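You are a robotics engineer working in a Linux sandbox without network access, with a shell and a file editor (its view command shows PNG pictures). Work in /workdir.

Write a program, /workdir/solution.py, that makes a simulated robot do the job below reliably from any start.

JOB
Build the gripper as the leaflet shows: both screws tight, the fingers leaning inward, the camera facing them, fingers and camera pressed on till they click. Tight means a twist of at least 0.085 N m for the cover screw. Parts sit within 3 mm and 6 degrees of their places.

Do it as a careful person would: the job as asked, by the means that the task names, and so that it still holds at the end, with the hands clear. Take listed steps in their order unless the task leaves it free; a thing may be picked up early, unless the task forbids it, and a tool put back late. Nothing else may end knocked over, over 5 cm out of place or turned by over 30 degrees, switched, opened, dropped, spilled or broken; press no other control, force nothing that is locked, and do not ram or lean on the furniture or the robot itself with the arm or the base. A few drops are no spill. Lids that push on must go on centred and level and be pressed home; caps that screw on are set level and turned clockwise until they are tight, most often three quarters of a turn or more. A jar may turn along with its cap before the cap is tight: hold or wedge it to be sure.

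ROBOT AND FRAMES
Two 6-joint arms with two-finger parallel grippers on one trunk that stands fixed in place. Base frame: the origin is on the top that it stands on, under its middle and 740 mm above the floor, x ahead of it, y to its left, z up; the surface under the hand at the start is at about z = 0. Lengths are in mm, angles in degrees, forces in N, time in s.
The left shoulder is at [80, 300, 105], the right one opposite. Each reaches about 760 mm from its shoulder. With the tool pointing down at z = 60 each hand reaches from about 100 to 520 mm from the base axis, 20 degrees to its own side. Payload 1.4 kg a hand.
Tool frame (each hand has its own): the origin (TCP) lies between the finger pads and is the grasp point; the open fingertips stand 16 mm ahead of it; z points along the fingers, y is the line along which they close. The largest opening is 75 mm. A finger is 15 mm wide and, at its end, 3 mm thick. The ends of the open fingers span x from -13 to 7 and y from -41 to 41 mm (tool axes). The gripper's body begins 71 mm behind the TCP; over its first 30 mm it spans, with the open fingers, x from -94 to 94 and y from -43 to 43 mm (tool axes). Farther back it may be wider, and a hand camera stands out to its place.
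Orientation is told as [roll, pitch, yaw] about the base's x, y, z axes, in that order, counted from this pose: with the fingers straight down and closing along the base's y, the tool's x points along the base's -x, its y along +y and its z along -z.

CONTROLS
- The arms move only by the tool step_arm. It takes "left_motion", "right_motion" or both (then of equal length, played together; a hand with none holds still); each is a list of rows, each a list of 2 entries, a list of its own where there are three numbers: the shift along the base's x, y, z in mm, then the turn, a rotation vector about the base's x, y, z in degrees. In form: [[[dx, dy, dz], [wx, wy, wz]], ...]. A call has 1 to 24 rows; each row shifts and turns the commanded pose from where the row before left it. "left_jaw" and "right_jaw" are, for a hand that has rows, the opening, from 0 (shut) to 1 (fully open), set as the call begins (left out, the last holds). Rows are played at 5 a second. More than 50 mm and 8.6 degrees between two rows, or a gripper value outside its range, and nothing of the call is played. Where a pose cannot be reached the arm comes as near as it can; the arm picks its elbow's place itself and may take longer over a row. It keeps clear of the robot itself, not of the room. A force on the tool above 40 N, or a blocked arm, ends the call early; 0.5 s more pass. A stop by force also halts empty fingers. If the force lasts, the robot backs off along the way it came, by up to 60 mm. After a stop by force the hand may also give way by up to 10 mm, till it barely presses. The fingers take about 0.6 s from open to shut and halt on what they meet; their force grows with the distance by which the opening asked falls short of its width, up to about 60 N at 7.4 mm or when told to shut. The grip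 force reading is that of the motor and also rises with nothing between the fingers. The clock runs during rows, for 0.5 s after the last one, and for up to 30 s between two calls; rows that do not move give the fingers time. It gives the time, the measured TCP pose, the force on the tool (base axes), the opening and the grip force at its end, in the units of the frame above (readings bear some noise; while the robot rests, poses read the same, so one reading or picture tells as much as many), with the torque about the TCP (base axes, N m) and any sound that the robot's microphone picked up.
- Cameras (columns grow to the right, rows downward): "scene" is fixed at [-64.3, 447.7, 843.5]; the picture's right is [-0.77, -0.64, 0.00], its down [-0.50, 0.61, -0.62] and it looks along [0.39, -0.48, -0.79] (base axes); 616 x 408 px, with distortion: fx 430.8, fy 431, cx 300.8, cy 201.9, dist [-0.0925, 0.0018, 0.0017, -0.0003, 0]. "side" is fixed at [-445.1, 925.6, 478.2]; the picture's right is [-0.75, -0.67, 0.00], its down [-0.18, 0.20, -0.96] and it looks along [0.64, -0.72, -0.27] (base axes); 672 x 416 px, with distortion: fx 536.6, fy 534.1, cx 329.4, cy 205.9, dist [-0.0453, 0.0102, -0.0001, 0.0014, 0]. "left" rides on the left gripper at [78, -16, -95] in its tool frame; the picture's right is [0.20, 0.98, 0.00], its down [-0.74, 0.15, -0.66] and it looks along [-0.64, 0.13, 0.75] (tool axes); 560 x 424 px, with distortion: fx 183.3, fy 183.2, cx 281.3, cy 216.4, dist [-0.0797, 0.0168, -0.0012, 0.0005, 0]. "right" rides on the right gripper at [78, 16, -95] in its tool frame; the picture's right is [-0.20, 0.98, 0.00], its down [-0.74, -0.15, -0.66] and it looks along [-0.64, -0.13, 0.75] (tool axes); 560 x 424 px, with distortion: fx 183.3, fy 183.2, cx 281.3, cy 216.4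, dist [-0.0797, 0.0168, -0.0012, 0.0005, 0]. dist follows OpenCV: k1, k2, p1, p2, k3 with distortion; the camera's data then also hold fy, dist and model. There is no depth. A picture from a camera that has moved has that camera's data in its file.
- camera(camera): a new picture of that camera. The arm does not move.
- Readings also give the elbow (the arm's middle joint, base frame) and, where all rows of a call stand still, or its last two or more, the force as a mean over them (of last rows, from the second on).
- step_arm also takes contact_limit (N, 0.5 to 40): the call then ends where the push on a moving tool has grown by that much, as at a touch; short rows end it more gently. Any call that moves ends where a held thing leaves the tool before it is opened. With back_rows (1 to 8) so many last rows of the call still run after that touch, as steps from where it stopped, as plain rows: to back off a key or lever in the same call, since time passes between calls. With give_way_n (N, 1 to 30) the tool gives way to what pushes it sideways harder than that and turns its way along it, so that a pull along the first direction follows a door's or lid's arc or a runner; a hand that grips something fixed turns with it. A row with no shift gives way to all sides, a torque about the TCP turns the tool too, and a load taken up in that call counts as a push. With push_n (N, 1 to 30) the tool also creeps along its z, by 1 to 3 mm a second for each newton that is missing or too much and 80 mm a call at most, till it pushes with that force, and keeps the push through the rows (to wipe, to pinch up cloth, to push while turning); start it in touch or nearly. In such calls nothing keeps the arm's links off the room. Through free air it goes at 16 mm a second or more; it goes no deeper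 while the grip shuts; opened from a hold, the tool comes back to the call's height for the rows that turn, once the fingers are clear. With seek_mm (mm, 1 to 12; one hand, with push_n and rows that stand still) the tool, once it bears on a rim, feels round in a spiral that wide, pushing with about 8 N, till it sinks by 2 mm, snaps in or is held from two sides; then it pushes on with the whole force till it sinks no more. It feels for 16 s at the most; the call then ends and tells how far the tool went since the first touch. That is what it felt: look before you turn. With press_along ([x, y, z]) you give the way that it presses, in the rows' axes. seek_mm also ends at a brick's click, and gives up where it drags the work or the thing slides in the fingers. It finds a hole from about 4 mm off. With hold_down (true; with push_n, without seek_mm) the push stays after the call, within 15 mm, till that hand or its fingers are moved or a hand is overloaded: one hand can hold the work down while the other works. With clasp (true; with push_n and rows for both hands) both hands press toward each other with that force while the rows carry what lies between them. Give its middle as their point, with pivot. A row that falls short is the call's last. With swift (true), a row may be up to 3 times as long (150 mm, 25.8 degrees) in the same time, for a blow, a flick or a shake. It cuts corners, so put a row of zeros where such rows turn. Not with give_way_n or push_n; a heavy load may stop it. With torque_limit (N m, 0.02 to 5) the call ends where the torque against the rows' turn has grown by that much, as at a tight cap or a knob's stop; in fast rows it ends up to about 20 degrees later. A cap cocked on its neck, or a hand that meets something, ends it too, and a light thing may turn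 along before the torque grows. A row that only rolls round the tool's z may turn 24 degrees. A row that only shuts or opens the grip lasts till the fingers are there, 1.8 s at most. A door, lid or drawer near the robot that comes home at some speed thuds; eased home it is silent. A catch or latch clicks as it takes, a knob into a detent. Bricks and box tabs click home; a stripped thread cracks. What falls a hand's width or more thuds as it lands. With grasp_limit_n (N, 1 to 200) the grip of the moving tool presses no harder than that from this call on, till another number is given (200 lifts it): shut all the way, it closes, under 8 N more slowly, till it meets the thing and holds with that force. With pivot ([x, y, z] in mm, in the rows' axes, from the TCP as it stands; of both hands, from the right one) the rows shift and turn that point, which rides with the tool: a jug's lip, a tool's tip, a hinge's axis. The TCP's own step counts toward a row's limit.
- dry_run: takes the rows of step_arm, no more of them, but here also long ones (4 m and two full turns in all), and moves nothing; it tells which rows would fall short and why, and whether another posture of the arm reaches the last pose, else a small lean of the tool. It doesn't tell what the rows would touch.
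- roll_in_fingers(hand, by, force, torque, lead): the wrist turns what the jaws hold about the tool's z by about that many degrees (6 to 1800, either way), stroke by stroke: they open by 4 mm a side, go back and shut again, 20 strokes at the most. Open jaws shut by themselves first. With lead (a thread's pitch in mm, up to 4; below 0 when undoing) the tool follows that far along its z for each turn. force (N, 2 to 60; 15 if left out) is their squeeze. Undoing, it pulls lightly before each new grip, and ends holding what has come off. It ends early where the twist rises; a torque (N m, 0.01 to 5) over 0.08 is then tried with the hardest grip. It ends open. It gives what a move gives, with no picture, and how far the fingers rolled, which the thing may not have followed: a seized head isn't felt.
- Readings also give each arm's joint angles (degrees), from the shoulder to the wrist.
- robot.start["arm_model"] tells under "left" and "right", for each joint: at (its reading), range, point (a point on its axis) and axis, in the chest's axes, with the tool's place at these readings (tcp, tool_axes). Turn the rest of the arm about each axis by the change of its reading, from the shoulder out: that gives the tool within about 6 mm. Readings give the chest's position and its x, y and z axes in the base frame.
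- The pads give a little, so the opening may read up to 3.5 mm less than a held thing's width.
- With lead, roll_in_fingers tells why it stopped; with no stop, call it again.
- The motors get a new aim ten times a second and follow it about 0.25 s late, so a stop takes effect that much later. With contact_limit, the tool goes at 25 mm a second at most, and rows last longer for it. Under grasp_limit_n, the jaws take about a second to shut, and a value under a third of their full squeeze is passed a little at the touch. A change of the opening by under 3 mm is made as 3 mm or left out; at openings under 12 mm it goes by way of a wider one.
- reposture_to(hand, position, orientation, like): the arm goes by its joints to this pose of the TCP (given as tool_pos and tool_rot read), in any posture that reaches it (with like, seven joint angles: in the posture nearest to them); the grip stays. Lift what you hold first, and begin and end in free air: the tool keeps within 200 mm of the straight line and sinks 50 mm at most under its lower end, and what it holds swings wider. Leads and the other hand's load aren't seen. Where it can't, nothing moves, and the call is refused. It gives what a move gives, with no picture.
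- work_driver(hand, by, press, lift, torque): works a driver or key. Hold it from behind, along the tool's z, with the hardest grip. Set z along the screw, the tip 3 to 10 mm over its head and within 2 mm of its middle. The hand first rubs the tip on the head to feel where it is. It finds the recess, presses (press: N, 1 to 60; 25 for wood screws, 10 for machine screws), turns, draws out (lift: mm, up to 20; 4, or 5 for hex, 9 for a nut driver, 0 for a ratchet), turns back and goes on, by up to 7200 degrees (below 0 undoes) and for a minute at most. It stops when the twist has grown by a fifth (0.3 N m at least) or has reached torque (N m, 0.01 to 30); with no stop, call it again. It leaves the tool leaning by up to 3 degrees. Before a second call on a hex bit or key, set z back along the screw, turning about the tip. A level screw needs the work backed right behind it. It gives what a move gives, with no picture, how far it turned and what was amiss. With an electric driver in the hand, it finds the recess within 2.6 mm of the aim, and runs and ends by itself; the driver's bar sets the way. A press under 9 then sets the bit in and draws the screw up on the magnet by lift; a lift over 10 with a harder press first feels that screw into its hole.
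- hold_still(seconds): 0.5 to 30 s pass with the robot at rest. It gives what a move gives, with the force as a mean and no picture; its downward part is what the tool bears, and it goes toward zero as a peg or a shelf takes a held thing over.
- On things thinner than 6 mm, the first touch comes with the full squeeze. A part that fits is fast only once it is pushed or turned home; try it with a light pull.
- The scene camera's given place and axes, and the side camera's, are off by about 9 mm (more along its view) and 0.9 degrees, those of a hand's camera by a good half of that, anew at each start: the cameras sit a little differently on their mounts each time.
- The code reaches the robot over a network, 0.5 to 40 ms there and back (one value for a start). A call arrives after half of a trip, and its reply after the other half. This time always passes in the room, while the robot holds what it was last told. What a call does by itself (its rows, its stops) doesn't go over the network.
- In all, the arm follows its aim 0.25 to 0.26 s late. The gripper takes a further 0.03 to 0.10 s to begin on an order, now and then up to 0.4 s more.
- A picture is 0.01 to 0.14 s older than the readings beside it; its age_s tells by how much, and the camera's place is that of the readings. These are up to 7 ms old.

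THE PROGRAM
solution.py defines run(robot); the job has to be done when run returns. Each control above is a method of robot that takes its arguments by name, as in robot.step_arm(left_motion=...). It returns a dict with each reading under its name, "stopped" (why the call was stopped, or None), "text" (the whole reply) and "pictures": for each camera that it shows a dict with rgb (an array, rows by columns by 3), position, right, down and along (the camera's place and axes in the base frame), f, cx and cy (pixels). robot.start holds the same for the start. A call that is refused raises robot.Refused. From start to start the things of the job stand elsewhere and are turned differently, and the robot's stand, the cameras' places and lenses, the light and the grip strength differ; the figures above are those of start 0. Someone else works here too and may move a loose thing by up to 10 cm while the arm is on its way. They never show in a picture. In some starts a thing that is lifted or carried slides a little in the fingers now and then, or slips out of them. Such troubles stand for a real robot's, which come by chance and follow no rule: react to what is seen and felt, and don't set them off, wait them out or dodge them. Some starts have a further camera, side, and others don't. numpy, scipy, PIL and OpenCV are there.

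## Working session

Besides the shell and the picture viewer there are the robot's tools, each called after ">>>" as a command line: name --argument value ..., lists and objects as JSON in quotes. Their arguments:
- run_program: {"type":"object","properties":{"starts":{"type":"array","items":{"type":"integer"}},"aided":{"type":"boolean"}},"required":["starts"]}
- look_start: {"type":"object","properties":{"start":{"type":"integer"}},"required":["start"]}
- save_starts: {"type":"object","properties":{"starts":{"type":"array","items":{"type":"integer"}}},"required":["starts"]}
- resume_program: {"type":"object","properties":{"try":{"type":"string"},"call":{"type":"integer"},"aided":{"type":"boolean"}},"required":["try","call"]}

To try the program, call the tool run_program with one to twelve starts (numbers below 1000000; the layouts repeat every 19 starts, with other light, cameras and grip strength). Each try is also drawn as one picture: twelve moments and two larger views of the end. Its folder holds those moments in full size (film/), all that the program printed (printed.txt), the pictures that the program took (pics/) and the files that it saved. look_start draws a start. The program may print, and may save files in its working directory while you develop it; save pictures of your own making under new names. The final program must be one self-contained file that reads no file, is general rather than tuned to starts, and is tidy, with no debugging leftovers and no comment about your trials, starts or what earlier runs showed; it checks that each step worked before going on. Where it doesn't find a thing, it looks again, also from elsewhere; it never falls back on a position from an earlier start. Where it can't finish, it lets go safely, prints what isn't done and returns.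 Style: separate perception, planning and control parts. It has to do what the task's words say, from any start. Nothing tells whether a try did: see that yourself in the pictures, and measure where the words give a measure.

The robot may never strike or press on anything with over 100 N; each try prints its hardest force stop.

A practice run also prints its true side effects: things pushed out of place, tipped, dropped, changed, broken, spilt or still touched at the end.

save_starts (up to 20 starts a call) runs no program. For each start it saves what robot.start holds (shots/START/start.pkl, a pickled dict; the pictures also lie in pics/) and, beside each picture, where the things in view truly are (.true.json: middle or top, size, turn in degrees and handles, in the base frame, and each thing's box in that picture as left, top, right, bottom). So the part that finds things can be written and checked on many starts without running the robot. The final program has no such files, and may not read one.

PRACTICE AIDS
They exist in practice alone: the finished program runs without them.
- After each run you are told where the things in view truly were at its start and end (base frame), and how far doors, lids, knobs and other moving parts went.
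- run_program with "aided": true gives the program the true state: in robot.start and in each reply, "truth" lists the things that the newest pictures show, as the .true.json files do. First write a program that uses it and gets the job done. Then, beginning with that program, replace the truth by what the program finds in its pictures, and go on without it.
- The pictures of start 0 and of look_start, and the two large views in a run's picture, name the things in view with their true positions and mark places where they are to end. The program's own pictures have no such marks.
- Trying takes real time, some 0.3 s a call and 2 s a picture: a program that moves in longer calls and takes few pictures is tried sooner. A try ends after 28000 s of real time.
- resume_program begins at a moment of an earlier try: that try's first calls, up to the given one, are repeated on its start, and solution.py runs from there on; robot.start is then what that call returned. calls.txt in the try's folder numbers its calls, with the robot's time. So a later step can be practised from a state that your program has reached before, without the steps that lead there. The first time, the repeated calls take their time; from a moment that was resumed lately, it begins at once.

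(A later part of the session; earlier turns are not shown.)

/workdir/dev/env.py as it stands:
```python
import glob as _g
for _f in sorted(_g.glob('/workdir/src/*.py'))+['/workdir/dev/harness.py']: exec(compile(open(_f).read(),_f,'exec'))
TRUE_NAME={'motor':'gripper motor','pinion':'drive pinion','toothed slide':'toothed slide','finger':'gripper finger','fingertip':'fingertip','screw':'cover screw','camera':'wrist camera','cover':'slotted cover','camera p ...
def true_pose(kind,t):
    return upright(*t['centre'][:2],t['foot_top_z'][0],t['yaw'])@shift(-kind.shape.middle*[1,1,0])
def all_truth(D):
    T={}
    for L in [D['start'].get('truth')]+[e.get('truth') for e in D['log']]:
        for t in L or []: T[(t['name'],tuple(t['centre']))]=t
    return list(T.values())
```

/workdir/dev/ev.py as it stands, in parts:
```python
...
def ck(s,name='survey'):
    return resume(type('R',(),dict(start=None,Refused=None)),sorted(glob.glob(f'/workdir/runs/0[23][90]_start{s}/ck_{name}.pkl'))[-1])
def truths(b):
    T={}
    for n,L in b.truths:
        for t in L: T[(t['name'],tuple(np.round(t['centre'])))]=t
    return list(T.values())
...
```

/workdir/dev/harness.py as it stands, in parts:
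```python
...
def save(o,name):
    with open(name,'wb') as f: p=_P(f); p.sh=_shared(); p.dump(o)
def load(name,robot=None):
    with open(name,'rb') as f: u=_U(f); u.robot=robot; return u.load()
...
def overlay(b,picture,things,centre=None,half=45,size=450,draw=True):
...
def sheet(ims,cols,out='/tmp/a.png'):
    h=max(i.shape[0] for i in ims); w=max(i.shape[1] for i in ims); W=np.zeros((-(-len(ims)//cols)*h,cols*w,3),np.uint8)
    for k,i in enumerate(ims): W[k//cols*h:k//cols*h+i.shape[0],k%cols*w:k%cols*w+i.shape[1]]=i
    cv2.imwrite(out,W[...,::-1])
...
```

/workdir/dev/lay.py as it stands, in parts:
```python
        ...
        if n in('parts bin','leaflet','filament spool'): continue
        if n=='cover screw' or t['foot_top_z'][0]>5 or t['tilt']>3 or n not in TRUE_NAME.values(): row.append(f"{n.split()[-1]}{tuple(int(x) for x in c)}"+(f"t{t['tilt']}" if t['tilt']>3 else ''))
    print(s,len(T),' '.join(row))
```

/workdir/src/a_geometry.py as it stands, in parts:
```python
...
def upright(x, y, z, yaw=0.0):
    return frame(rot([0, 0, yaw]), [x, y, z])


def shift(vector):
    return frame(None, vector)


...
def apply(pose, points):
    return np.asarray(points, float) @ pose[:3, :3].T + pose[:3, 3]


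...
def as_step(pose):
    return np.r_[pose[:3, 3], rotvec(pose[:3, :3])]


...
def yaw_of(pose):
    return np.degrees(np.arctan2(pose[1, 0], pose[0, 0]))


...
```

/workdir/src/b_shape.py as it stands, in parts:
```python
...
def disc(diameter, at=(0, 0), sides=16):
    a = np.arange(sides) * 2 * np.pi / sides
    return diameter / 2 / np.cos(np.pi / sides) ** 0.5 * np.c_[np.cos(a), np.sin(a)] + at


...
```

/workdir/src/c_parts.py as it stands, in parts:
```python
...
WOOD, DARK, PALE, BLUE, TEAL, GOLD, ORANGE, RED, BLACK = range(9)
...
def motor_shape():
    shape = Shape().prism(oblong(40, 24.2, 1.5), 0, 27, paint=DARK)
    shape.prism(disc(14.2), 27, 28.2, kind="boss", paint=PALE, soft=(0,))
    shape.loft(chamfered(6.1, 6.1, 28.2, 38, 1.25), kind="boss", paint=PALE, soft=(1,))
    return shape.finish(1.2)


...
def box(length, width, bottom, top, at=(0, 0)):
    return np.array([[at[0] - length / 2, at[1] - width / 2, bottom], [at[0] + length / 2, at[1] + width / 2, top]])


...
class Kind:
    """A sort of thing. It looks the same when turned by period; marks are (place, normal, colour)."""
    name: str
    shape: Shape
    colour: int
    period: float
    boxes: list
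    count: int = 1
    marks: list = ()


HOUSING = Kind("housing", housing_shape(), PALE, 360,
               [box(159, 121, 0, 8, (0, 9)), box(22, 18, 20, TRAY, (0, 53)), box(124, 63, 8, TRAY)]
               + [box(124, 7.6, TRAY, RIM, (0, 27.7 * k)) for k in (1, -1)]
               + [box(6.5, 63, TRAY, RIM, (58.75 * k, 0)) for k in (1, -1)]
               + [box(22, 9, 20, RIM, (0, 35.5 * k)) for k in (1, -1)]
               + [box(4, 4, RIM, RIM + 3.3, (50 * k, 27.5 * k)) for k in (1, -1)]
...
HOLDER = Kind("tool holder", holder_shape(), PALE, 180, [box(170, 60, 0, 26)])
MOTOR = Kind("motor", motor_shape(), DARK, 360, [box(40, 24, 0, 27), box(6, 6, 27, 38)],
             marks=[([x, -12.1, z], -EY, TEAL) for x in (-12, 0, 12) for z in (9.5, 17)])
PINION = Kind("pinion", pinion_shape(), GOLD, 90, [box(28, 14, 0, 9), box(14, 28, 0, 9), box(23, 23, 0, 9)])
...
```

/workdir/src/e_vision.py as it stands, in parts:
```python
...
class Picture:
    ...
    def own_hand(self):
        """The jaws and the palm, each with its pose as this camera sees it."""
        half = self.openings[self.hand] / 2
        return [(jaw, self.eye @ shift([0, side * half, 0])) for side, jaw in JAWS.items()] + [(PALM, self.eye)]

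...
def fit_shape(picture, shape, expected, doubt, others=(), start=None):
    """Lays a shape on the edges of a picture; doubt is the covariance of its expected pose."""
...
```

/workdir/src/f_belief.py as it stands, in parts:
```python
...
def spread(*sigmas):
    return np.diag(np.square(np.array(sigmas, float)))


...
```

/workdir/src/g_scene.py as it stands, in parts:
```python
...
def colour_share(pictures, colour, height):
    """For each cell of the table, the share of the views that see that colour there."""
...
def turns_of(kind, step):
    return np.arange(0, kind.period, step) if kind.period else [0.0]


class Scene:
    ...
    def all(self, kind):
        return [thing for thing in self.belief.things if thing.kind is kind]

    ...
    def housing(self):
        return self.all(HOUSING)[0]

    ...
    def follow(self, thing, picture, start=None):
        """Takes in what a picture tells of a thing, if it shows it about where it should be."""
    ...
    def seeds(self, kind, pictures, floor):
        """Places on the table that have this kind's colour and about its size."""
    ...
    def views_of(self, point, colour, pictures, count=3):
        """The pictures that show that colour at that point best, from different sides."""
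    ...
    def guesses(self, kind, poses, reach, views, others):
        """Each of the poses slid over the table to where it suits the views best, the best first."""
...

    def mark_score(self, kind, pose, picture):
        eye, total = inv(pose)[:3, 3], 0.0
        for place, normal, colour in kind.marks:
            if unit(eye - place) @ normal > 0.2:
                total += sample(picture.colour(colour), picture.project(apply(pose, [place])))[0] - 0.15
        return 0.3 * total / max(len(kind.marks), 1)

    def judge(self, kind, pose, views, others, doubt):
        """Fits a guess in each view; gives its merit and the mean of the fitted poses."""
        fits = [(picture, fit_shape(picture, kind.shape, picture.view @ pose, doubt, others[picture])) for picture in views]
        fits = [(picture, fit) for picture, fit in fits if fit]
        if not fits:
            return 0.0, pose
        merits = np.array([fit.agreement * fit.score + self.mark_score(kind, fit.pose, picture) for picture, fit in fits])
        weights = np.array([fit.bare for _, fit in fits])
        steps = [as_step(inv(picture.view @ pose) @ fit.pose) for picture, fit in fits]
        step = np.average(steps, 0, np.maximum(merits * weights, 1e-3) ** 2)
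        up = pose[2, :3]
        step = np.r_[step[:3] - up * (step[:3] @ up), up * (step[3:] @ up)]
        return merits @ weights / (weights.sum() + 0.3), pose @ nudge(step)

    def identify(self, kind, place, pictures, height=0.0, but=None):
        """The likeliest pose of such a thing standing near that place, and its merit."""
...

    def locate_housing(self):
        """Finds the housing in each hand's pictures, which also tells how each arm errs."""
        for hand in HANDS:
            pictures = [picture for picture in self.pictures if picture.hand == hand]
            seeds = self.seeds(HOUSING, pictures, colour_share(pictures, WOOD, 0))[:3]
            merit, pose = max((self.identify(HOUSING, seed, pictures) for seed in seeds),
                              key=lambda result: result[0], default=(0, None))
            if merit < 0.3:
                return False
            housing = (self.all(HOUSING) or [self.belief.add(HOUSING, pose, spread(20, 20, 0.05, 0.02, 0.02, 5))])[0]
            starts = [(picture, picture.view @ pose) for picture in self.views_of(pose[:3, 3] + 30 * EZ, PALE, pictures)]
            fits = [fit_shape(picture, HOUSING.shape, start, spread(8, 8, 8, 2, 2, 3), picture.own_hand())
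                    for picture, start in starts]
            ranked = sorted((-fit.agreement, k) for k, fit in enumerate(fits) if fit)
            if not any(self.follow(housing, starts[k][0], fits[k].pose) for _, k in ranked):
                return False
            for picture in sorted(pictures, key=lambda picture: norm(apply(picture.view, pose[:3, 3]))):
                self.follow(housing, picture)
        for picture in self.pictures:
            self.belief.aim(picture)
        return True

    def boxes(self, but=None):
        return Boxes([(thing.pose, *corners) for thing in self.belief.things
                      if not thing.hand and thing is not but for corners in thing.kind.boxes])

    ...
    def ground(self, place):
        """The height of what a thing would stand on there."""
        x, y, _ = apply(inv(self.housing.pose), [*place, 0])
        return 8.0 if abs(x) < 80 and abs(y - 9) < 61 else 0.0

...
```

View /tmp/a.png

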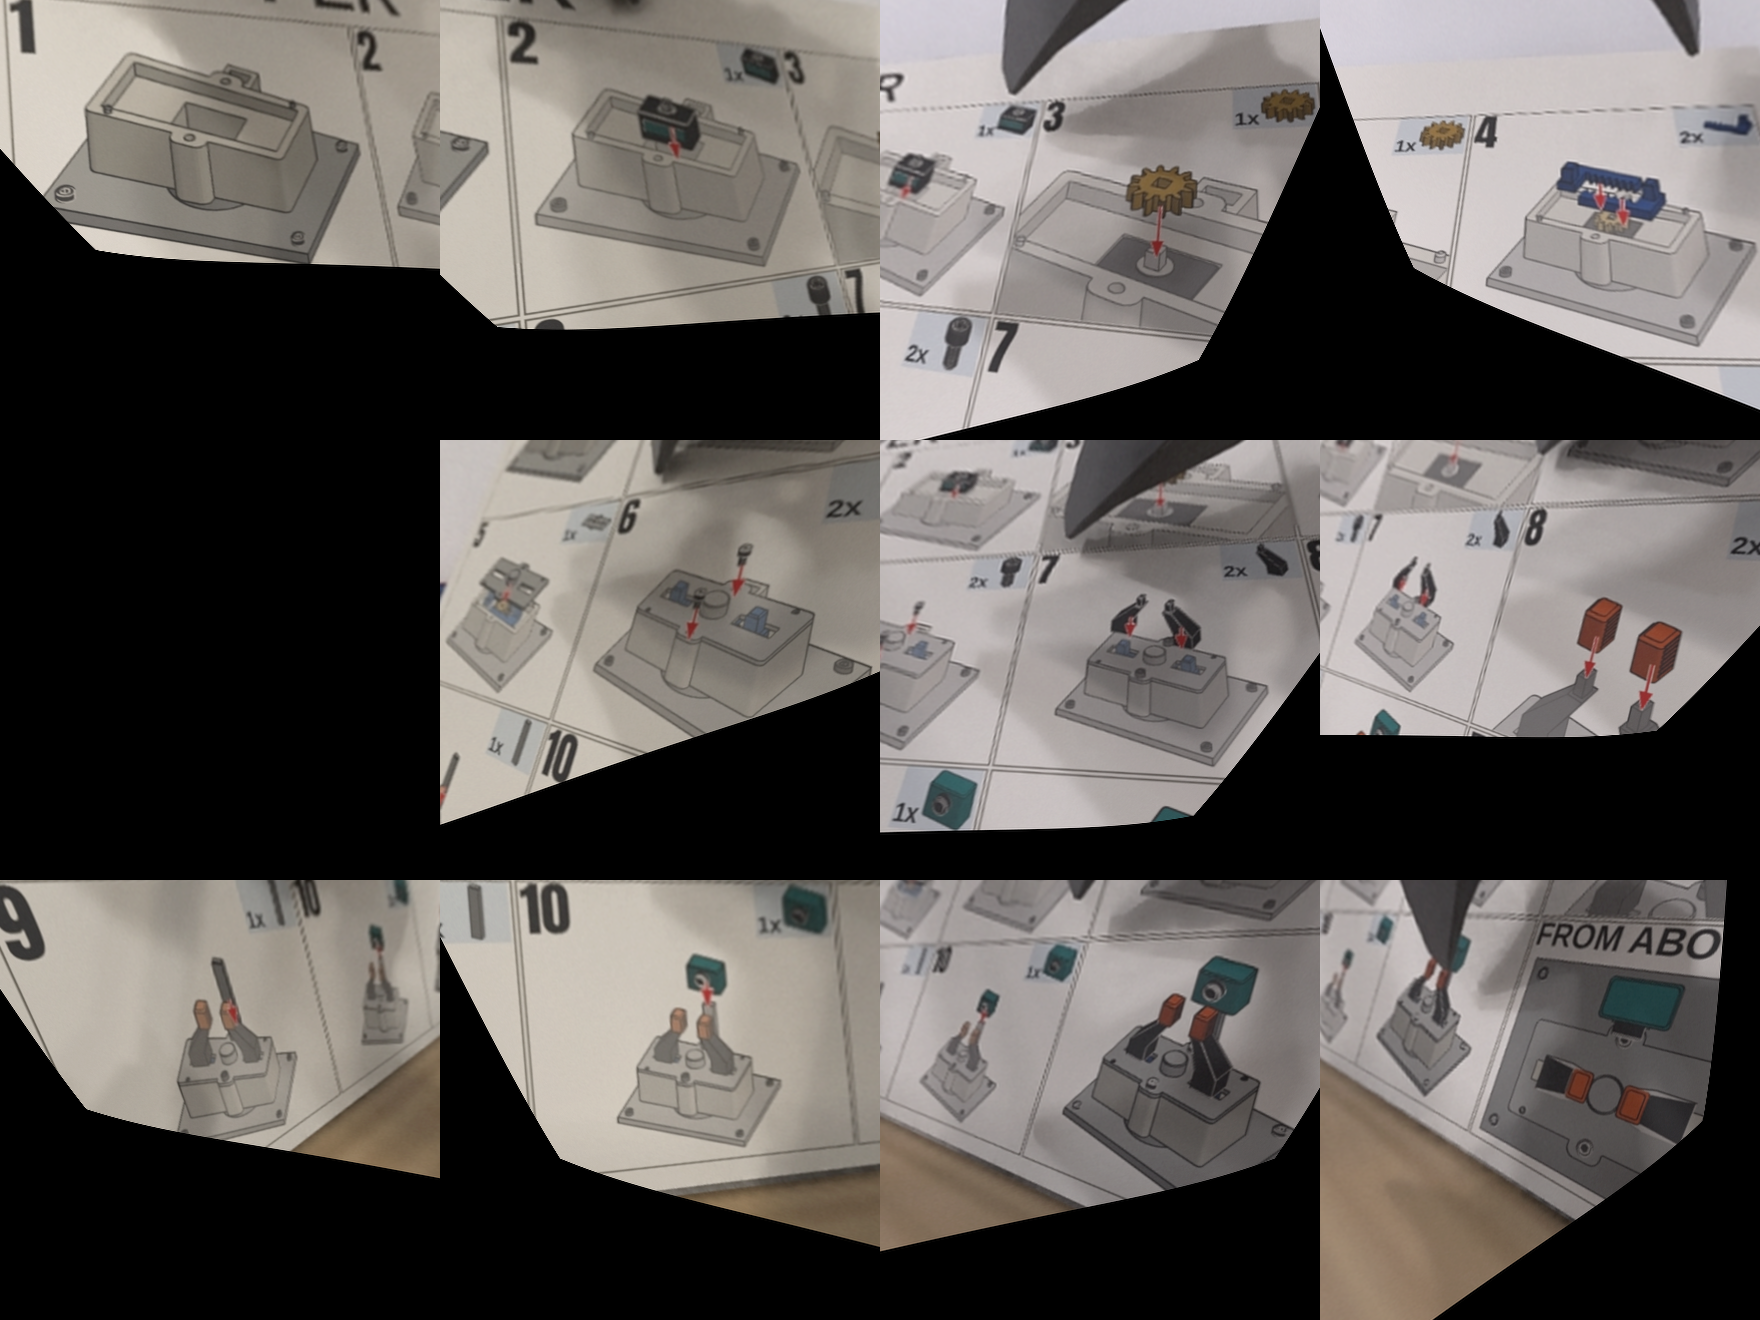

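```bash
cd /workdir; python - <<'EOF'
import re
p='src/c_parts.py'; s=open(p).read()
s=s.replace('''MOTOR = Kind("motor", motor_shape(), DARK, 360, [box(40, 24, 0, 27), box(6, 6, 27, 38)],
             marks=[([x, -12.1, z], -EY, TEAL) for x in (-12, 0, 12) for z in (9.5, 17)])''','''MOTOR = Kind("motor", motor_shape(), DARK, 180, [box(40, 24, 0, 27), box(6, 6, 27, 38)])''')
s=s.replace('''It looks the same when turned by period; marks are (place, normal, colour).''','''It looks the same when turned by period.''').replace("    marks: list = ()\n","")
open(p,'w').write(s)
p='src/g_scene.py'; s=open(p).read()
a=s.index('    def mark_score'); b=s.index('    def judge')
s=s[:a]+s[b:]
s=s.replace("fit.agreement * fit.score + self.mark_score(kind, fit.pose, picture) for picture, fit in fits","fit.agreement * fit.score for _, fit in fits")
a=s.index('    def locate_housing'); b=s.index('    def boxes')
s=s[:a]+'''    def housing_fits(self, pictures):
        """The housing as single pictures show it, the clearest first."""
        found = []
        for seed in self.seeds(HOUSING, pictures, colour_share(pictures, WOOD, 0))[:2]:
            for view in self.views_of(np.array([*seed, 30]), PALE, pictures, 4):
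                pose = self.identify(HOUSING, seed, [view])[1]
                fit = pose is not None and fit_shape(view, HOUSING.shape, view.view @ pose, spread(8, 8, 8, 3, 3, 3), view.own_hand())
                if fit and fit.agreement * fit.score > 0.3:
                    found.append((view, fit))
        return sorted(found, key=lambda entry: -entry[1].agreement * entry[1].score * entry[1].bare ** 0.3)

    def locate_housing(self):
        """Finds the housing in each hand's pictures, which also tells how each arm errs."""
        for hand in HANDS:
            pictures = [picture for picture in self.pictures if picture.hand == hand]
            fits = self.housing_fits(pictures)
            log("housing", hand, [(fit.agreement, fit.score, fit.bare) for _, fit in fits])
            if fits and not self.all(HOUSING):
                pose = inv(fits[0][0].view) @ fits[0][1].pose
                self.belief.add(HOUSING, upright(*pose[:2, 3], 0, yaw_of(pose)), spread(30, 30, 0.05, 0.02, 0.02, 5))
            if not any(self.follow(self.housing, view, fit.pose) for view, fit in fits):
                return False
            for picture in sorted(pictures, key=lambda picture: norm(apply(picture.view, self.housing.pose[:3, 3]))):
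                self.follow(self.housing, picture)
        for picture in self.pictures:
            self.belief.aim(picture)
        return True

'''+s[b:]
open(p,'w').write(s)
EOF
cd dev; cat > t9.py <<'EOF'
from ev import *
for s in sys.argv[1:]:
    t=time.time(); b=ck(s); S=b.scene
    ok=S.locate_housing(); print(s,ok,ok and (S.housing.pose[:2,3],round(yaw_of(S.housing.pose),1)),round(time.time()-t,1))
    if ok: save((b.rig.robot.n,b),f'/tmp/ck{s}.pkl')
EOF
export OMP_NUM_THREADS=1; python t9.py $(seq 0 9) > /tmp/e1.txt & python t9.py $(seq 10 18) > /tmp/e2.txt; wait; cat /tmp/e1.txt /tmp/e2.txt | cut -c1-150
```

```text
housing left ((0.91,0.87,1.00),(0.91,0.75,0.90),(0.93,0.67,0.92),(0.86,0.61,1.00))
housing right ((0.92,0.87,1.00),(0.95,0.79,0.92))
0 True (array([330.16,  19.82]), np.float64(-90.0)) 4.6
housing left ((0.96,0.88,1.00),(0.92,0.86,1.00),(0.95,0.74,1.00),(0.90,0.64,0.83))
housing right ((0.92,0.81,1.00),(0.94,0.79,1.00),(0.92,0.77,0.80),(0.94,0.74,0.76))
1 True (array([379.95,  20.56]), np.float64(-90.1)) 5.3
housing left ((0.93,0.74,1.00),(0.93,0.66,1.00),(0.87,0.60,0.64))
housing right ((0.94,0.78,1.00),(0.95,0.77,1.00),(0.92,0.79,1.00))
2 True (array([330.55, -80.53]), np.float64(-89.9)) 5.3
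housing left ((0.95,0.87,1.00),(0.95,0.80,1.00),(0.90,0.84,1.00),(0.94,0.79,1.00))
housing right ((0.91,0.66,0.87),(0.95,0.67,0.74),(0.91,0.61,0.99))
3 True (array([380.03,  70.02]), np.float64(-89.8)) 4.7
housing left ((0.94,0.85,1.00),(0.93,0.85,1.00),(0.95,0.72,1.00),(0.88,0.65,0.75))
housing right ((0.90,0.76,1.00),(0.68,0.53,0.85),(0.67,0.48,1.00))
4 True (array([380.14,  20.77]), np.float64(-90.2)) 4.9
housing left ((0.95,0.81,1.00),(0.92,0.77,1.00),(0.92,0.73,1.00))
housing right ()
5 False False 4.5
housing left ((0.93,0.78,1.00),(0.90,0.81,1.00),(0.95,0.75,1.00),(0.92,0.76,1.00))
housing right ((0.93,0.74,1.00),(0.89,0.72,1.00))
6 True (array([230.6,  70.5]), np.float64(-90.0)) 4.6
housing left ((0.97,0.87,1.00),(0.90,0.89,1.00),(0.94,0.72,0.96),(0.93,0.71,0.55))
housing right ((0.92,0.83,1.00),(0.88,0.69,0.98),(0.66,0.49,0.76))
7 True (array([380.48,  19.71]), np.float64(-89.9)) 5.6
housing left ((0.97,0.85,1.00),(0.95,0.82,1.00),(0.94,0.80,1.00),(0.94,0.79,1.00))
housing right ((0.86,0.66,1.00))
8 True (array([378.54, 121.45]), np.float64(-89.9)) 4.0
housing left ((0.92,0.80,1.00),(0.94,0.78,1.00),(0.93,0.70,1.00),(0.95,0.67,0.97))
housing right ((0.68,0.51,1.00))
9 False False 4.4
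housing left ((0.94,0.89,1.00),(0.93,0.77,0.96),(0.94,0.67,1.00),(0.88,0.57,0.56))
housing right ((0.91,0.84,1.00),(0.91,0.82,1.00),(0.89,0.68,0.94),(0.86,0.60,1.00))
10 True (array([329.79, -29.52]), np.float64(-89.9)) 4.9
housing left ((0.96,0.83,1.00),(0.93,0.78,1.00),(0.93,0.78,1.00),(0.92,0.74,1.00))
housing right ((0.92,0.71,1.00),(0.90,0.60,1.00))
11 True (array([380.34, 120.7 ]), np.float64(-89.9)) 4.6
housing left ((0.92,0.77,1.00),(0.89,0.74,1.00),(0.71,0.52,0.98))
housing right ((0.81,0.66,1.00),(0.76,0.58,1.00))
12 True (array([379.52, 120.84]), np.float64(-90.0)) 4.8
housing left ((0.95,0.83,1.00),(0.94,0.78,1.00),(0.96,0.76,1.00),(0.53,0.59,1.00))
housing right ((0.90,0.69,1.00),(0.87,0.64,1.00))
13 True (array([379.43,  70.43]), np.float64(-89.9)) 5.1
housing left ((0.93,0.82,1.00),(0.90,0.79,1.00),(0.94,0.71,0.99),(0.87,0.63,0.74))
housing right ((0.85,0.69,0.86),(0.85,0.68,0.82))
14 True (array([380.54,  20.31]), np.float64(-90.2)) 5.1
housing left ((0.87,0.80,1.00),(0.89,0.73,1.00),(0.90,0.71,1.00),(0.88,0.72,1.00))
housing right ((0.92,0.72,1.00),(0.89,0.68,0.89),(0.93,0.68,0.71),(0.85,0.60,0.99))
15 True (array([379.7 ,  70.15]), np.float64(-89.9)) 5.9
housing left ((0.94,0.81,1.00),(0.93,0.73,1.00),(0.93,0.73,0.93),(0.94,0.65,0.72))
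housing right ((0.91,0.72,1.00),(0.83,0.66,1.00),(0.78,0.63,0.97))
16 True (array([380.01, -30.19]), np.float64(-90.0)) 5.6
housing left ((0.84,0.73,1.00),(0.87,0.67,1.00),(0.85,0.61,0.99),(0.78,0.66,1.00))
housing right ((0.92,0.71,1.00),(0.87,0.58,1.00))
17 True (array([379.39, 121.34]), np.float64(-89.9)) 5.1
housing left ((0.83,0.60,1.00))
housing right ((0.97,0.81,1.00),(0.93,0.84,1.00),(0.95,0.76,1.00),(0.92,0.79,1.00))
18 True (array([329.41, -79.86]), np.float64(-89.9)) 5.4
```

```bash
cd /workdir/dev; cat > t10.py <<'EOF'
from ev import *
b=ck(sys.argv[1]); S=b.scene
ims=[]
for p in S.pictures:
    if p.hand==sys.argv[2]:
        im=cv2.resize(p.rgb.astype(np.uint8),None,fx=.8,fy=.8,interpolation=cv2.INTER_AREA); cv2.putText(im,str(inv(p.view)[:3,3].round()),(3,15),0,.5,(255,0,0)); ims.append(im)
sheet(ims,4)
EOF
python t10.py 5 right
```

```text
(no output)
```

View /tmp/a.png

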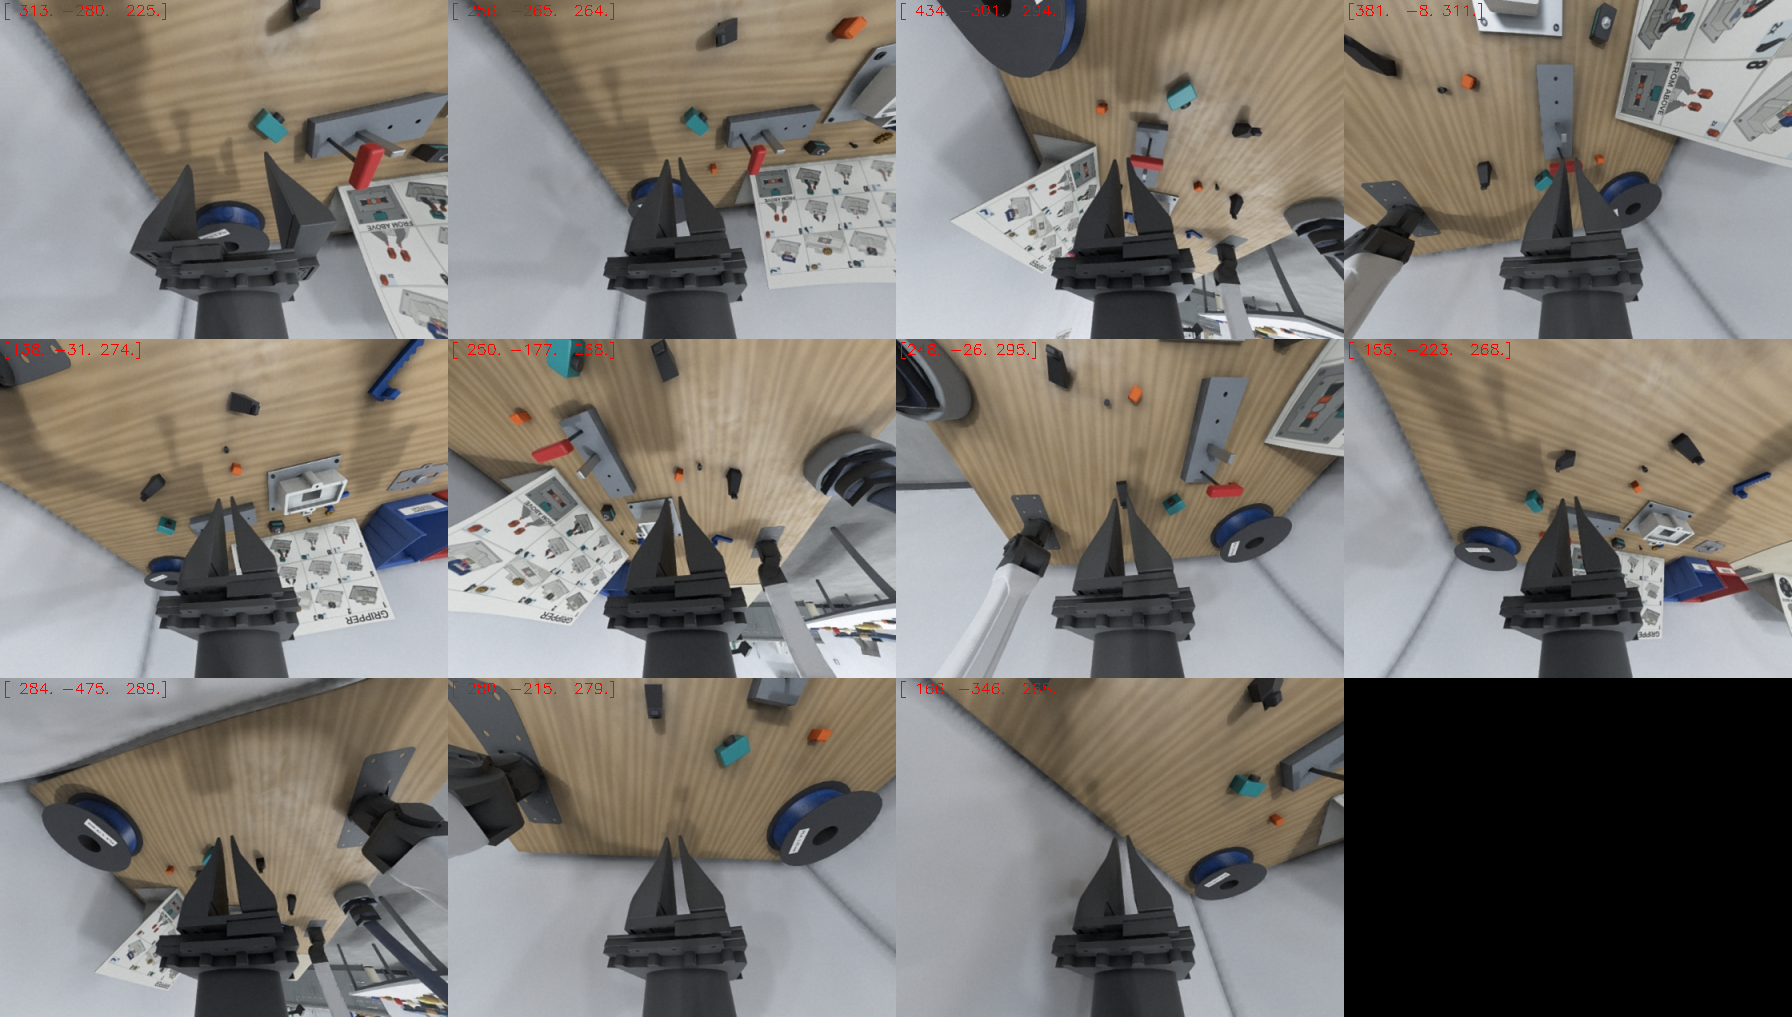

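```bash
cd /workdir/dev; cat > t11.py <<'EOF'
from ev import *
for s in sys.argv[1:]:
    b=ck(s); S=b.scene; S.locate_housing()
    pictures=[p for p in S.pictures if p.hand=='right']
    for seed in [S.housing.pose[:2,3]]+list(S.seeds(HOUSING, pictures, colour_share(pictures, WOOD, 0))[:1]):
      for view in S.views_of(np.array([*seed, 30]), PALE, pictures, 4):
        m,pose = S.identify(HOUSING, seed, [view],but=S.housing)
        fit = pose is not None and fit_shape(view, HOUSING.shape, view.view @ pose, spread(8, 8, 8, 3, 3, 3), view.own_hand())
        log(s,seed,pictures.index(view),m,pose is not None and as_step(pose),fit and (fit.agreement,fit.score,fit.bare))
EOF
python t11.py 5 9 8
```

```text
housing left ((0.95,0.81,1.00),(0.92,0.77,1.00),(0.92,0.73,1.00))
housing right ()
5 [379.71 120.42] 4 0.32 [375.05 140.37 0.00 -0.00 -0.00 -91.45] (0.91,0.69,1.00)
5 [379.71 120.42] 7 0.07 [388.76 111.20 0.00 0.00 0.00 -88.71] (0.89,0.64,1.00)
5 [399.00 154.00] 4 0.17 [389.52 155.76 0.00 0.00 0.00 -84.20] (0.51,0.47,1.00)
5 [399.00 154.00] 7 0.14 [400.25 166.01 0.00 0.00 0.00 -83.60] (0.51,0.38,1.00)
housing left ((0.92,0.80,1.00),(0.94,0.78,1.00),(0.93,0.70,1.00),(0.95,0.67,0.97))
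housing right ((0.68,0.51,1.00))
9 [378.54 18.75] 3 0.60 [391.80 34.97 0.00 -0.00 -0.00 -91.03] (0.94,0.82,1.00)
9 [378.54 18.75] 6 0.22 [395.35 31.58 0.00 -0.00 -0.00 -91.77] (0.53,0.46,1.00)
9 [378.54 18.75] 5 0.43 [382.50 37.97 0.00 -0.00 -0.00 -91.23] (0.91,0.65,0.85)
9 [378.54 18.75] 2 0.40 [394.55 30.27 0.00 -0.00 -0.00 -90.91] (0.90,0.67,0.63)
9 [402.00 43.00] 3 0.60 [391.80 34.97 0.00 -0.00 -0.00 -91.03] (0.94,0.82,1.00)
9 [402.00 43.00] 5 0.13 [389.94 46.40 0.00 0.00 0.00 -87.08] (0.91,0.65,0.85)
9 [402.00 43.00] 4 0.10 [385.55 42.59 0.00 0.00 0.00 -80.53] (0.49,0.38,0.91)
9 [402.00 43.00] 2 0.40 [394.56 30.22 0.00 -0.00 -0.00 -90.91] (0.90,0.67,0.63)
housing left ((0.97,0.85,1.00),(0.95,0.82,1.00),(0.94,0.80,1.00),(0.94,0.79,1.00))
housing right ((0.86,0.66,1.00))
8 [378.54 121.45] 4 0.44 [376.30 121.68 0.00 0.00 0.00 -89.56] (0.86,0.66,1.00)
8 [378.54 121.45] 7 0.35 [376.21 116.54 0.00 -0.00 -0.00 -90.04] (0.83,0.55,1.00)
8 [387.00 127.00] 4 0.44 [376.29 121.68 0.00 0.00 0.00 -89.56] (0.86,0.66,1.00)
8 [387.00 127.00] 7 0.35 [376.19 116.51 0.00 -0.00 -0.00 -90.05] (0.83,0.55,1.00)
```

```bash
cd /workdir; python - <<'EOF'
p='src/g_scene.py'; s=open(p).read()
a=s.index('    def housing_fits'); b=s.index('    def locate_housing')
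s=s[:a]+'''    def housing_fits(self, pictures):
        """The housing as single pictures show it, the clearest first."""
        seeds = [known.pose[:2, 3] for known in self.all(HOUSING)] + list(self.seeds(HOUSING, pictures, colour_share(pictures, WOOD, 0)))
        found = []
        for seed in seeds[:2]:
            for view in self.views_of(np.array([*seed, 30]), PALE, pictures, 4):
                poses = [upright(*seed, 0, turn) for turn in turns_of(HOUSING, 7.5)]
                for _, pose in self.guesses(HOUSING, poses, 40, [view], {view: view.own_hand()})[:4]:
                    fit = fit_shape(view, HOUSING.shape, view.view @ pose, spread(12, 12, 8, 3, 3, 4), view.own_hand())
                    if fit and fit.agreement > 0.75 and fit.score > 0.5:
                        found.append((view, fit))
        return sorted(found, key=lambda entry: -entry[1].agreement * entry[1].score * entry[1].bare ** 0.3)

'''+s[b:]
s=s.replace('''[(fit.agreement, fit.score, fit.bare) for _, fit in fits])''','''len(fits), [(fit.agreement, fit.score, fit.bare) for _, fit in fits[:2]])''')
open(p,'w').write(s)
EOF
cd dev; export OMP_NUM_THREADS=1; python t9.py $(seq 0 9) > /tmp/e1.txt & python t9.py $(seq 10 18) > /tmp/e2.txt; wait; cat /tmp/e1.txt /tmp/e2.txt | cut -c1-150 | paste - - - | sed 's/housing //g; s/array//; s/np.float64//'
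```

```text
left 7 ((0.91,0.87,1.00),(0.91,0.75,0.90))	right 10 ((0.93,0.87,1.00),(0.92,0.87,1.00))	0 True (([330.16,  19.82]), (-90.0)) 5.1
left 7 ((0.96,0.88,1.00),(0.92,0.86,1.00))	right 12 ((0.92,0.81,1.00),(0.92,0.81,1.00))	1 True (([379.95,  20.56]), (-90.1)) 5.6
left 5 ((0.93,0.74,1.00),(0.93,0.66,1.00))	right 13 ((0.94,0.78,1.00),(0.94,0.78,1.00))	2 True (([330.54, -80.53]), (-89.9)) 5.5
left 10 ((0.95,0.87,1.00),(0.95,0.87,1.00))	right 10 ((0.91,0.66,0.87),(0.91,0.66,0.87))	3 True (([380.03,  70.02]), (-89.8)) 4.8
left 11 ((0.94,0.85,1.00),(0.94,0.85,1.00))	right 8 ((0.91,0.76,1.00),(0.91,0.76,1.00))	4 True (([380.13,  20.79]), (-90.2)) 4.8
left 5 ((0.95,0.81,1.00),(0.92,0.77,1.00))	right 0 ()	5 False False 3.8
left 4 ((0.93,0.78,1.00),(0.90,0.81,1.00))	right 12 ((0.93,0.74,1.00),(0.93,0.74,1.00))	6 True (([230.6,  70.5]), (-90.0)) 5.2
left 10 ((0.97,0.87,1.00),(0.97,0.87,1.00))	right 14 ((0.92,0.83,1.00),(0.92,0.83,1.00))	7 True (([380.48,  19.71]), (-89.9)) 5.5
left 6 ((0.97,0.85,1.00),(0.97,0.85,1.00))	right 7 ((0.86,0.66,1.00),(0.86,0.66,1.00))	8 True (([378.53, 121.45]), (-89.9)) 4.3
left 4 ((0.92,0.80,1.00),(0.94,0.78,1.00))	right 7 ((0.94,0.82,1.00),(0.94,0.82,1.00))	9 True (([379.52,  19.76]), (-90.0)) 4.7
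left 5 ((0.94,0.89,1.00),(0.93,0.77,0.96))	right 14 ((0.91,0.84,1.00),(0.91,0.84,1.00))	10 True (([329.79, -29.52]), (-89.9)) 5.4
left 6 ((0.96,0.83,1.00),(0.93,0.78,1.00))	right 12 ((0.92,0.71,1.00),(0.92,0.71,1.00))	11 True (([380.34, 120.7 ]), (-89.9)) 4.4
left 3 ((0.92,0.77,1.00),(0.89,0.74,1.00))	right 3 ((0.81,0.66,1.00),(0.76,0.58,1.00))	12 True (([379.52, 120.84]), (-90.0)) 4.9
left 2 ((0.95,0.83,1.00),(0.96,0.76,1.00))	right 12 ((0.91,0.73,1.00),(0.90,0.69,1.00))	13 True (([379.46,  70.54]), (-89.9)) 5.1
left 9 ((0.93,0.82,1.00),(0.93,0.82,1.00))	right 6 ((0.85,0.72,1.00),(0.85,0.72,1.00))	14 True (([380.55,  20.41]), (-90.2)) 5.7
left 6 ((0.87,0.80,1.00),(0.87,0.80,1.00))	right 15 ((0.92,0.72,1.00),(0.89,0.68,0.89))	15 True (([379.7 ,  70.15]), (-89.9)) 5.3
left 6 ((0.94,0.81,1.00),(0.93,0.73,1.00))	right 13 ((0.85,0.79,1.00),(0.85,0.79,1.00))	16 True (([379.99, -30.28]), (-90.0)) 5.0
left 7 ((0.84,0.73,1.00),(0.84,0.73,1.00))	right 8 ((0.92,0.71,1.00),(0.92,0.71,1.00))	17 True (([379.4 , 121.34]), (-89.9)) 4.3
left 2 ((0.86,0.67,1.00),(0.81,0.59,1.00))	right 10 ((0.97,0.81,1.00),(0.97,0.81,1.00))	18 True (([329.53, -80.08]), (-89.9)) 5.1
```

```bash
cd /workdir/dev; cat > t11.py <<'EOF'
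from ev import *
for s in sys.argv[1:]:
    b=ck(s); S=b.scene; S.locate_housing()
    pictures=[p for p in S.pictures if p.hand=='right']
    seed=S.housing.pose[:2,3]
    for view in S.views_of(np.array([*seed, 30]), PALE, pictures, 4):
      for reach in (40,25):
        poses = [upright(*seed, 0, turn) for turn in turns_of(HOUSING, 7.5)]
        for m, pose in S.guesses(HOUSING, poses, reach, [view], {view: view.own_hand()})[:4]:
            fits = [fit_shape(view, HOUSING.shape, view.view @ pose, d, view.own_hand()) for d in (spread(12, 12, 8, 3, 3, 4),spread(6,6,6,2,2,3))]
            log(s,reach,pictures.index(view),m,as_step(pose)[[0,1,5]],[(fit.agreement,fit.score) for fit in fits])
EOF
python t11.py 5
```

```text
housing left 5 ((0.95,0.81,1.00),(0.92,0.77,1.00))
housing right 0 ()
5 40 4 0.34 [394.71 160.42 -90.00] ((0.56,0.43),(0.49,0.38))
5 40 4 0.31 [394.71 160.42 -82.50] ((0.51,0.45),(0.51,0.44))
5 40 4 0.27 [394.71 160.42 97.50] ((0.47,0.35),(0.47,0.35))
5 40 4 0.26 [399.71 155.42 -97.50] ((0.43,0.34),(0.45,0.31))
5 25 4 0.19 [395.33 145.42 -90.00] ((0.91,0.69),(0.87,0.69))
5 25 4 0.17 [389.08 114.17 -165.00] ((0.34,0.14),(0.37,0.11))
5 25 4 0.17 [385.96 145.42 -22.50] ((0.35,0.12),(0.34,0.13))
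5 25 4 0.17 [404.71 120.42 -135.00] ((0.36,0.13),(0.35,0.13))
5 40 7 0.25 [384.71 90.42 -165.00] ((0.37,0.16),(0.38,0.15))
5 40 7 0.24 [394.71 90.42 -30.00] ((0.41,0.18),(0.34,0.12))
5 40 7 0.24 [399.71 160.42 -82.50] ((0.51,0.37),(0.51,0.37))
5 40 7 0.23 [414.71 160.42 97.50] ((0.45,0.30),(0.47,0.28))
5 25 7 0.21 [398.46 114.17 -82.50] ((0.89,0.64),(0.51,0.42))
5 25 7 0.19 [389.08 145.42 30.00] ((0.37,0.13),(0.37,0.13))
5 25 7 0.18 [382.83 120.42 -60.00] ((0.42,0.22),(0.42,0.23))
5 25 7 0.18 [373.46 111.04 -45.00] ((0.36,0.12),(0.36,0.12))
```

```bash
cd /workdir; python - <<'EOF'
p='src/g_scene.py'; s=open(p).read()
a=s.index('    def housing_fits'); b=s.index('    def boxes')
s=s[:a]+'''    def housing_fit(self, view, place):
        """The housing as one picture shows it near that place, however far the arm may err."""
        poses = [upright(*place, 0, turn) for turn in turns_of(HOUSING, 7.5)]
        guesses = self.guesses(HOUSING, poses, 30, [view], {view: view.own_hand()})[:3]
        for aside, (_, pose) in itertools.product([(0, 0), *disc(36, sides=6)], guesses):
            start = view.view @ shift([*aside, 0]) @ pose
            fit = fit_shape(view, HOUSING.shape, start, spread(9, 9, 8, 3, 3, 4), view.own_hand())
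            if fit and fit.agreement > 0.78 and fit.score > 0.5:
                return fit
        return None

    def locate_housing(self, hand):
        """Finds the housing in one hand's pictures, which also tells how that arm errs."""
        pictures = [picture for picture in self.pictures if picture.hand == hand]
        seeds = self.seeds(HOUSING, pictures, colour_share(pictures, WOOD, 0))[:3]
        for seed in [known.pose[:2, 3] for known in self.all(HOUSING)] + list(seeds):
            fits = [(view, self.housing_fit(view, seed)) for view in self.views_of(np.array([*seed, 30]), PALE, pictures, 4)]
            fits = sorted(((view, fit) for view, fit in fits if fit), key=lambda entry: -entry[1].score * entry[1].bare)
            log("housing", hand, [(fit.agreement, fit.score) for _, fit in fits])
            if fits and not self.all(HOUSING):
                pose = inv(fits[0][0].view) @ fits[0][1].pose
                self.belief.add(HOUSING, upright(*pose[:2, 3], 0, yaw_of(pose)), spread(30, 30, 0.05, 0.02, 0.02, 5))
            if any(self.follow(self.housing, view, fit.pose) for view, fit in fits):
                for picture in sorted(pictures, key=lambda picture: norm(apply(picture.view, self.housing.pose[:3, 3]))):
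                    self.follow(self.housing, picture)
                for picture in self.pictures:
                    self.belief.aim(picture)
                return True
        return False

'''+s[b:]
open(p,'w').write(s)
EOF
cd dev; sed -i 's/ok=S.locate_housing()/ok=all([S.locate_housing(h) for h in HANDS])/' t9.py ev.py;  export OMP_NUM_THREADS=1; python t9.py $(seq 0 9) > /tmp/e1.txt & python t9.py $(seq 10 18) > /tmp/e2.txt; wait; cat /tmp/e1.txt /tmp/e2.txt | cut -c1-150 | paste - - - | sed 's/housing //g; s/array//; s/np.float64//'
```

```text
left ((0.91,0.87),(0.91,0.75),(0.93,0.67),(0.86,0.61))	right ((0.92,0.87),(0.96,0.83),(0.95,0.79),(0.92,0.69))	0 True (([330.16,  19.82]), (-90.0)) 3.0
left ((0.96,0.88),(0.92,0.86),(0.95,0.74),(0.90,0.64))	right ((0.89,0.86),(0.92,0.81),(0.94,0.74),(0.94,0.72))	1 True (([379.95,  20.52]), (-90.1)) 3.0
left ((0.93,0.74),(0.93,0.66),(0.86,0.60))	right ((0.92,0.79),(0.94,0.78),(0.91,0.75))	2 True (([330.48, -80.66]), (-90.0)) 3.0
left ((0.94,0.87),(0.90,0.84),(0.95,0.80),(0.94,0.79))	right ((0.91,0.61),(0.91,0.66),(0.95,0.66))	3 True (([380.08,  70.08]), (-89.8)) 2.6
left ((0.94,0.85),(0.93,0.85),(0.95,0.72),(0.88,0.65))	right ((0.90,0.81),(0.91,0.76),(0.91,0.72),(0.90,0.69))	4 True (([380.21,  20.75]), (-90.2)) 3.1
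left ((0.95,0.81),(0.92,0.77),(0.92,0.73))	right ((0.91,0.69),(0.89,0.64))	5 True (([379.67, 120.55]), (-89.7)) 3.6
left ((0.90,0.81),(0.93,0.78),(0.92,0.76),(0.95,0.75))	right ((0.93,0.74),(0.89,0.72),(0.88,0.68),(0.80,0.51))	6 True (([230.55,  70.46]), (-90.0)) 2.5
left ((0.90,0.89),(0.97,0.87),(0.94,0.72),(0.93,0.71))	right ((0.92,0.83),(0.93,0.79),(0.89,0.59))	7 True (([379.88,  19.72]), (-89.9)) 3.5
left ((0.97,0.85),(0.94,0.80),(0.94,0.79))	right ((0.86,0.66),(0.83,0.55))	8 True (([378.54, 121.45]), (-89.9)) 3.2
left ((0.92,0.80),(0.94,0.78),(0.95,0.67))	right ((0.94,0.82),(0.89,0.67))	9 True (([379.52,  19.75]), (-90.0)) 4.8
left ((0.94,0.89),(0.93,0.77),(0.94,0.67),(0.88,0.57))	right ((0.91,0.84),(0.91,0.82),(0.89,0.68),(0.86,0.60))	10 True (([329.79, -29.52]), (-89.9)) 3.1
left ((0.96,0.83),(0.93,0.78),(0.93,0.78),(0.92,0.74))	right ((0.91,0.71),(0.90,0.60))	11 True (([380.34, 120.7 ]), (-89.9)) 2.5
left ((0.90,0.82),(0.92,0.77),(0.89,0.74),(0.89,0.72))	right ((0.81,0.66))	12 True (([379.3 , 120.56]), (-90.0)) 3.8
left ((0.94,0.88),(0.95,0.83),(0.96,0.76))	right ((0.91,0.73),(0.90,0.69),(0.87,0.64),(0.88,0.67))	13 True (([379.4,  70.5]), (-89.9)) 3.7
left ((0.93,0.82),(0.90,0.79),(0.94,0.71),(0.87,0.63))	right ((0.85,0.72),(0.85,0.68),(0.83,0.66))	14 True (([380.55,  20.41]), (-90.2)) 3.5
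left ((0.87,0.80),(0.89,0.73),(0.88,0.72),(0.90,0.71))	right ((0.89,0.68),(0.85,0.60),(0.93,0.68))	15 True (([379.6 ,  70.19]), (-89.9)) 2.5
left ((0.94,0.81),(0.93,0.73),(0.93,0.73),(0.94,0.65))	right ((0.85,0.79),(0.91,0.72),(0.83,0.66),(0.78,0.63))	16 True (([379.99, -30.28]), (-90.0)) 2.6
left ((0.84,0.73),(0.86,0.67),(0.78,0.66),(0.85,0.61))	right ((0.92,0.71),(0.87,0.58))	17 True (([379.39, 121.34]), (-89.9)) 2.3
left ((0.86,0.67),(0.83,0.60))	right ((0.97,0.81),(0.92,0.79),(0.95,0.76),(0.87,0.68))	18 True (([329.54, -80.08]), (-89.9)) 2.7
```

```bash
cd /workdir/dev; cat > t12.py <<'EOF'
from ev import *
ims=[]
for s in sys.argv[2:]:
    n,b=load(f'/tmp/ck{s}.pkl'); S=b.scene; TR=truths(b)
    for p in S.pictures: S.belief.aim(p)
    kind=SCREW
    floor = colour_share(S.pictures, WOOD, 0); floor[norm(TABLE - S.housing.pose[:2, 3], axis=2) < 100] = 1
    seeds=S.seeds(kind,S.pictures,floor)
    for t in TR:
        if t['name']!='cover screw': continue
        c=np.array(t['centre']); d=norm(seeds-c[:2],axis=1)
        m,p=S.identify(kind,c[:2],S.pictures,S.ground(c[:2]))
        V=S.views_of(c+5*EZ,BLACK,S.pictures)
        log(s,c,'seed',d.argmin(),len(seeds),d.min(),'merit',m,[int(norm(apply(v.view,c))) for v in V])
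        if d.min()>6 or m<.25:
            th=S.belief.add(kind,true_pose(kind,t),spread(1,1,1,1,1,1))
            for v in (V+V+V)[:3]:
                im=overlay(b,v,[th],half=40,size=150,draw=False); cv2.putText(im,f'{s} {c[0]:.0f}',(3,15),0,.5,(255,0,0)); ims.append(im)
            S.belief.things.remove(th)
sheet(ims,12,sys.argv[1])
EOF
export OMP_NUM_THREADS=1; python t12.py /tmp/a.png $(seq 0 9) > /tmp/e1.txt & python t12.py /tmp/b.png $(seq 10 18) > /tmp/e2.txt; wait; cat /tmp/e1.txt /tmp/e2.txt; python -c "
import cv2,numpy as np
cv2.imwrite('/tmp/a.png',np.vstack([cv2.imread('/tmp/a.png'),cv2.imread('/tmp/b.png')]))"
```

```text
0 [368.00 -25.00 17.00] seed 32 193 2.24 merit 0.39 (288,351,427)
0 [327.00 -348.00 9.00] seed 2 193 2.00 merit 0.43 (229,291,301)
1 [508.00 -104.00 9.00] seed 10 155 1.00 merit 0.36 (310,318,357)
1 [488.00 25.00 9.00] seed 5 155 1.00 merit 0.42 (299,369,386)
2 [266.00 5.00 9.00] seed 0 183 1.41 merit 0.45 (272,298,286)
2 [393.00 -35.00 17.00] seed 9 183 4.24 merit 0.47 (283,311,342)
3 [508.00 259.00 9.00] seed 5 152 2.00 merit 0.44 (282,293,440)
3 [350.00 -296.00 9.00] seed 1 152 1.00 merit 0.48 (216,297,320)
4 [292.00 -38.00 9.00] seed 3 166 1.00 merit 0.34 (274,288,307)
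4 [375.00 -74.00 9.00] seed 2 166 0.00 merit 0.45 (295,303,298)
5 [255.00 -34.00 9.00] seed 1 165 1.00 merit 0.41 (279,284,302)
5 [522.00 158.00 9.00] seed 8 165 2.00 merit 0.36 (314,346,321)
6 [156.00 43.00 9.00] seed 2 186 0.00 merit 0.37 (257,284,342)
6 [207.00 -9.00 17.00] seed 5 186 3.16 merit 0.30 (256,294,281)
7 [444.00 -74.00 9.00] seed 23 168 4.24 merit 0.24 (313,324,354)
7 [472.00 -18.00 9.00] seed 2 168 1.41 merit 0.39 (304,359,400)
8 [465.00 126.00 9.00] seed 5 164 1.00 merit 0.49 (294,314,329)
8 [428.00 -15.00 9.00] seed 14 164 1.41 merit 0.23 (292,340,364)
9 [546.00 144.00 9.00] seed 4 163 1.00 merit 0.34 (338,362,384)
9 [531.00 -107.00 9.00] seed 3 163 0.00 merit 0.48 (321,333,369)
10 [354.00 -271.00 9.00] seed 5 187 1.00 merit 0.37 (215,292,326)
10 [206.00 -114.00 9.00] seed 4 187 1.41 merit 0.32 (266,284,281)
11 [241.00 -98.00 9.00] seed 3 160 2.00 merit 0.44 (270,289,292)
11 [475.00 -236.00 9.00] seed 5 160 2.00 merit 0.50 (292,339,417)
12 [235.00 -22.00 9.00] seed 10 154 1.41 merit 0.36 (273,292,320)
12 [253.00 -67.00 9.00] seed 15 154 1.41 merit 0.24 (272,281,330)
13 [535.00 -196.00 9.00] seed 20 161 2.24 merit 0.33 (313,374,385)
13 [319.00 -32.00 9.00] seed 2 161 1.00 merit 0.43 (282,295,298)
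14 [310.00 191.00 9.00] seed 0 139 2.24 merit 0.35 (229,296,348)
14 [246.00 -225.00 9.00] seed 4 139 1.00 merit 0.30 (274,298,338)
15 [447.00 148.00 17.00] seed 1 151 8.49 merit 0.26 (275,325,312)
15 [551.00 -198.00 9.00] seed 18 151 1.41 merit 0.34 (307,380,382)
16 [239.00 -230.00 9.00] seed 7 160 1.00 merit 0.21 (260,263,331)
16 [254.00 -204.00 9.00] seed 14 160 2.24 merit 0.24 (261,265,321)
17 [349.00 -76.00 9.00] seed 4 164 2.83 merit 0.57 (287,305,299)
17 [216.00 -86.00 9.00] seed 1 164 0.00 merit 0.48 (272,275,296)
18 [453.00 -195.00 9.00] seed 3 174 1.00 merit 0.43 (275,306,332)
18 [388.00 -476.00 9.00] seed 17 174 3.61 merit 0.09 (296,303,360)
```

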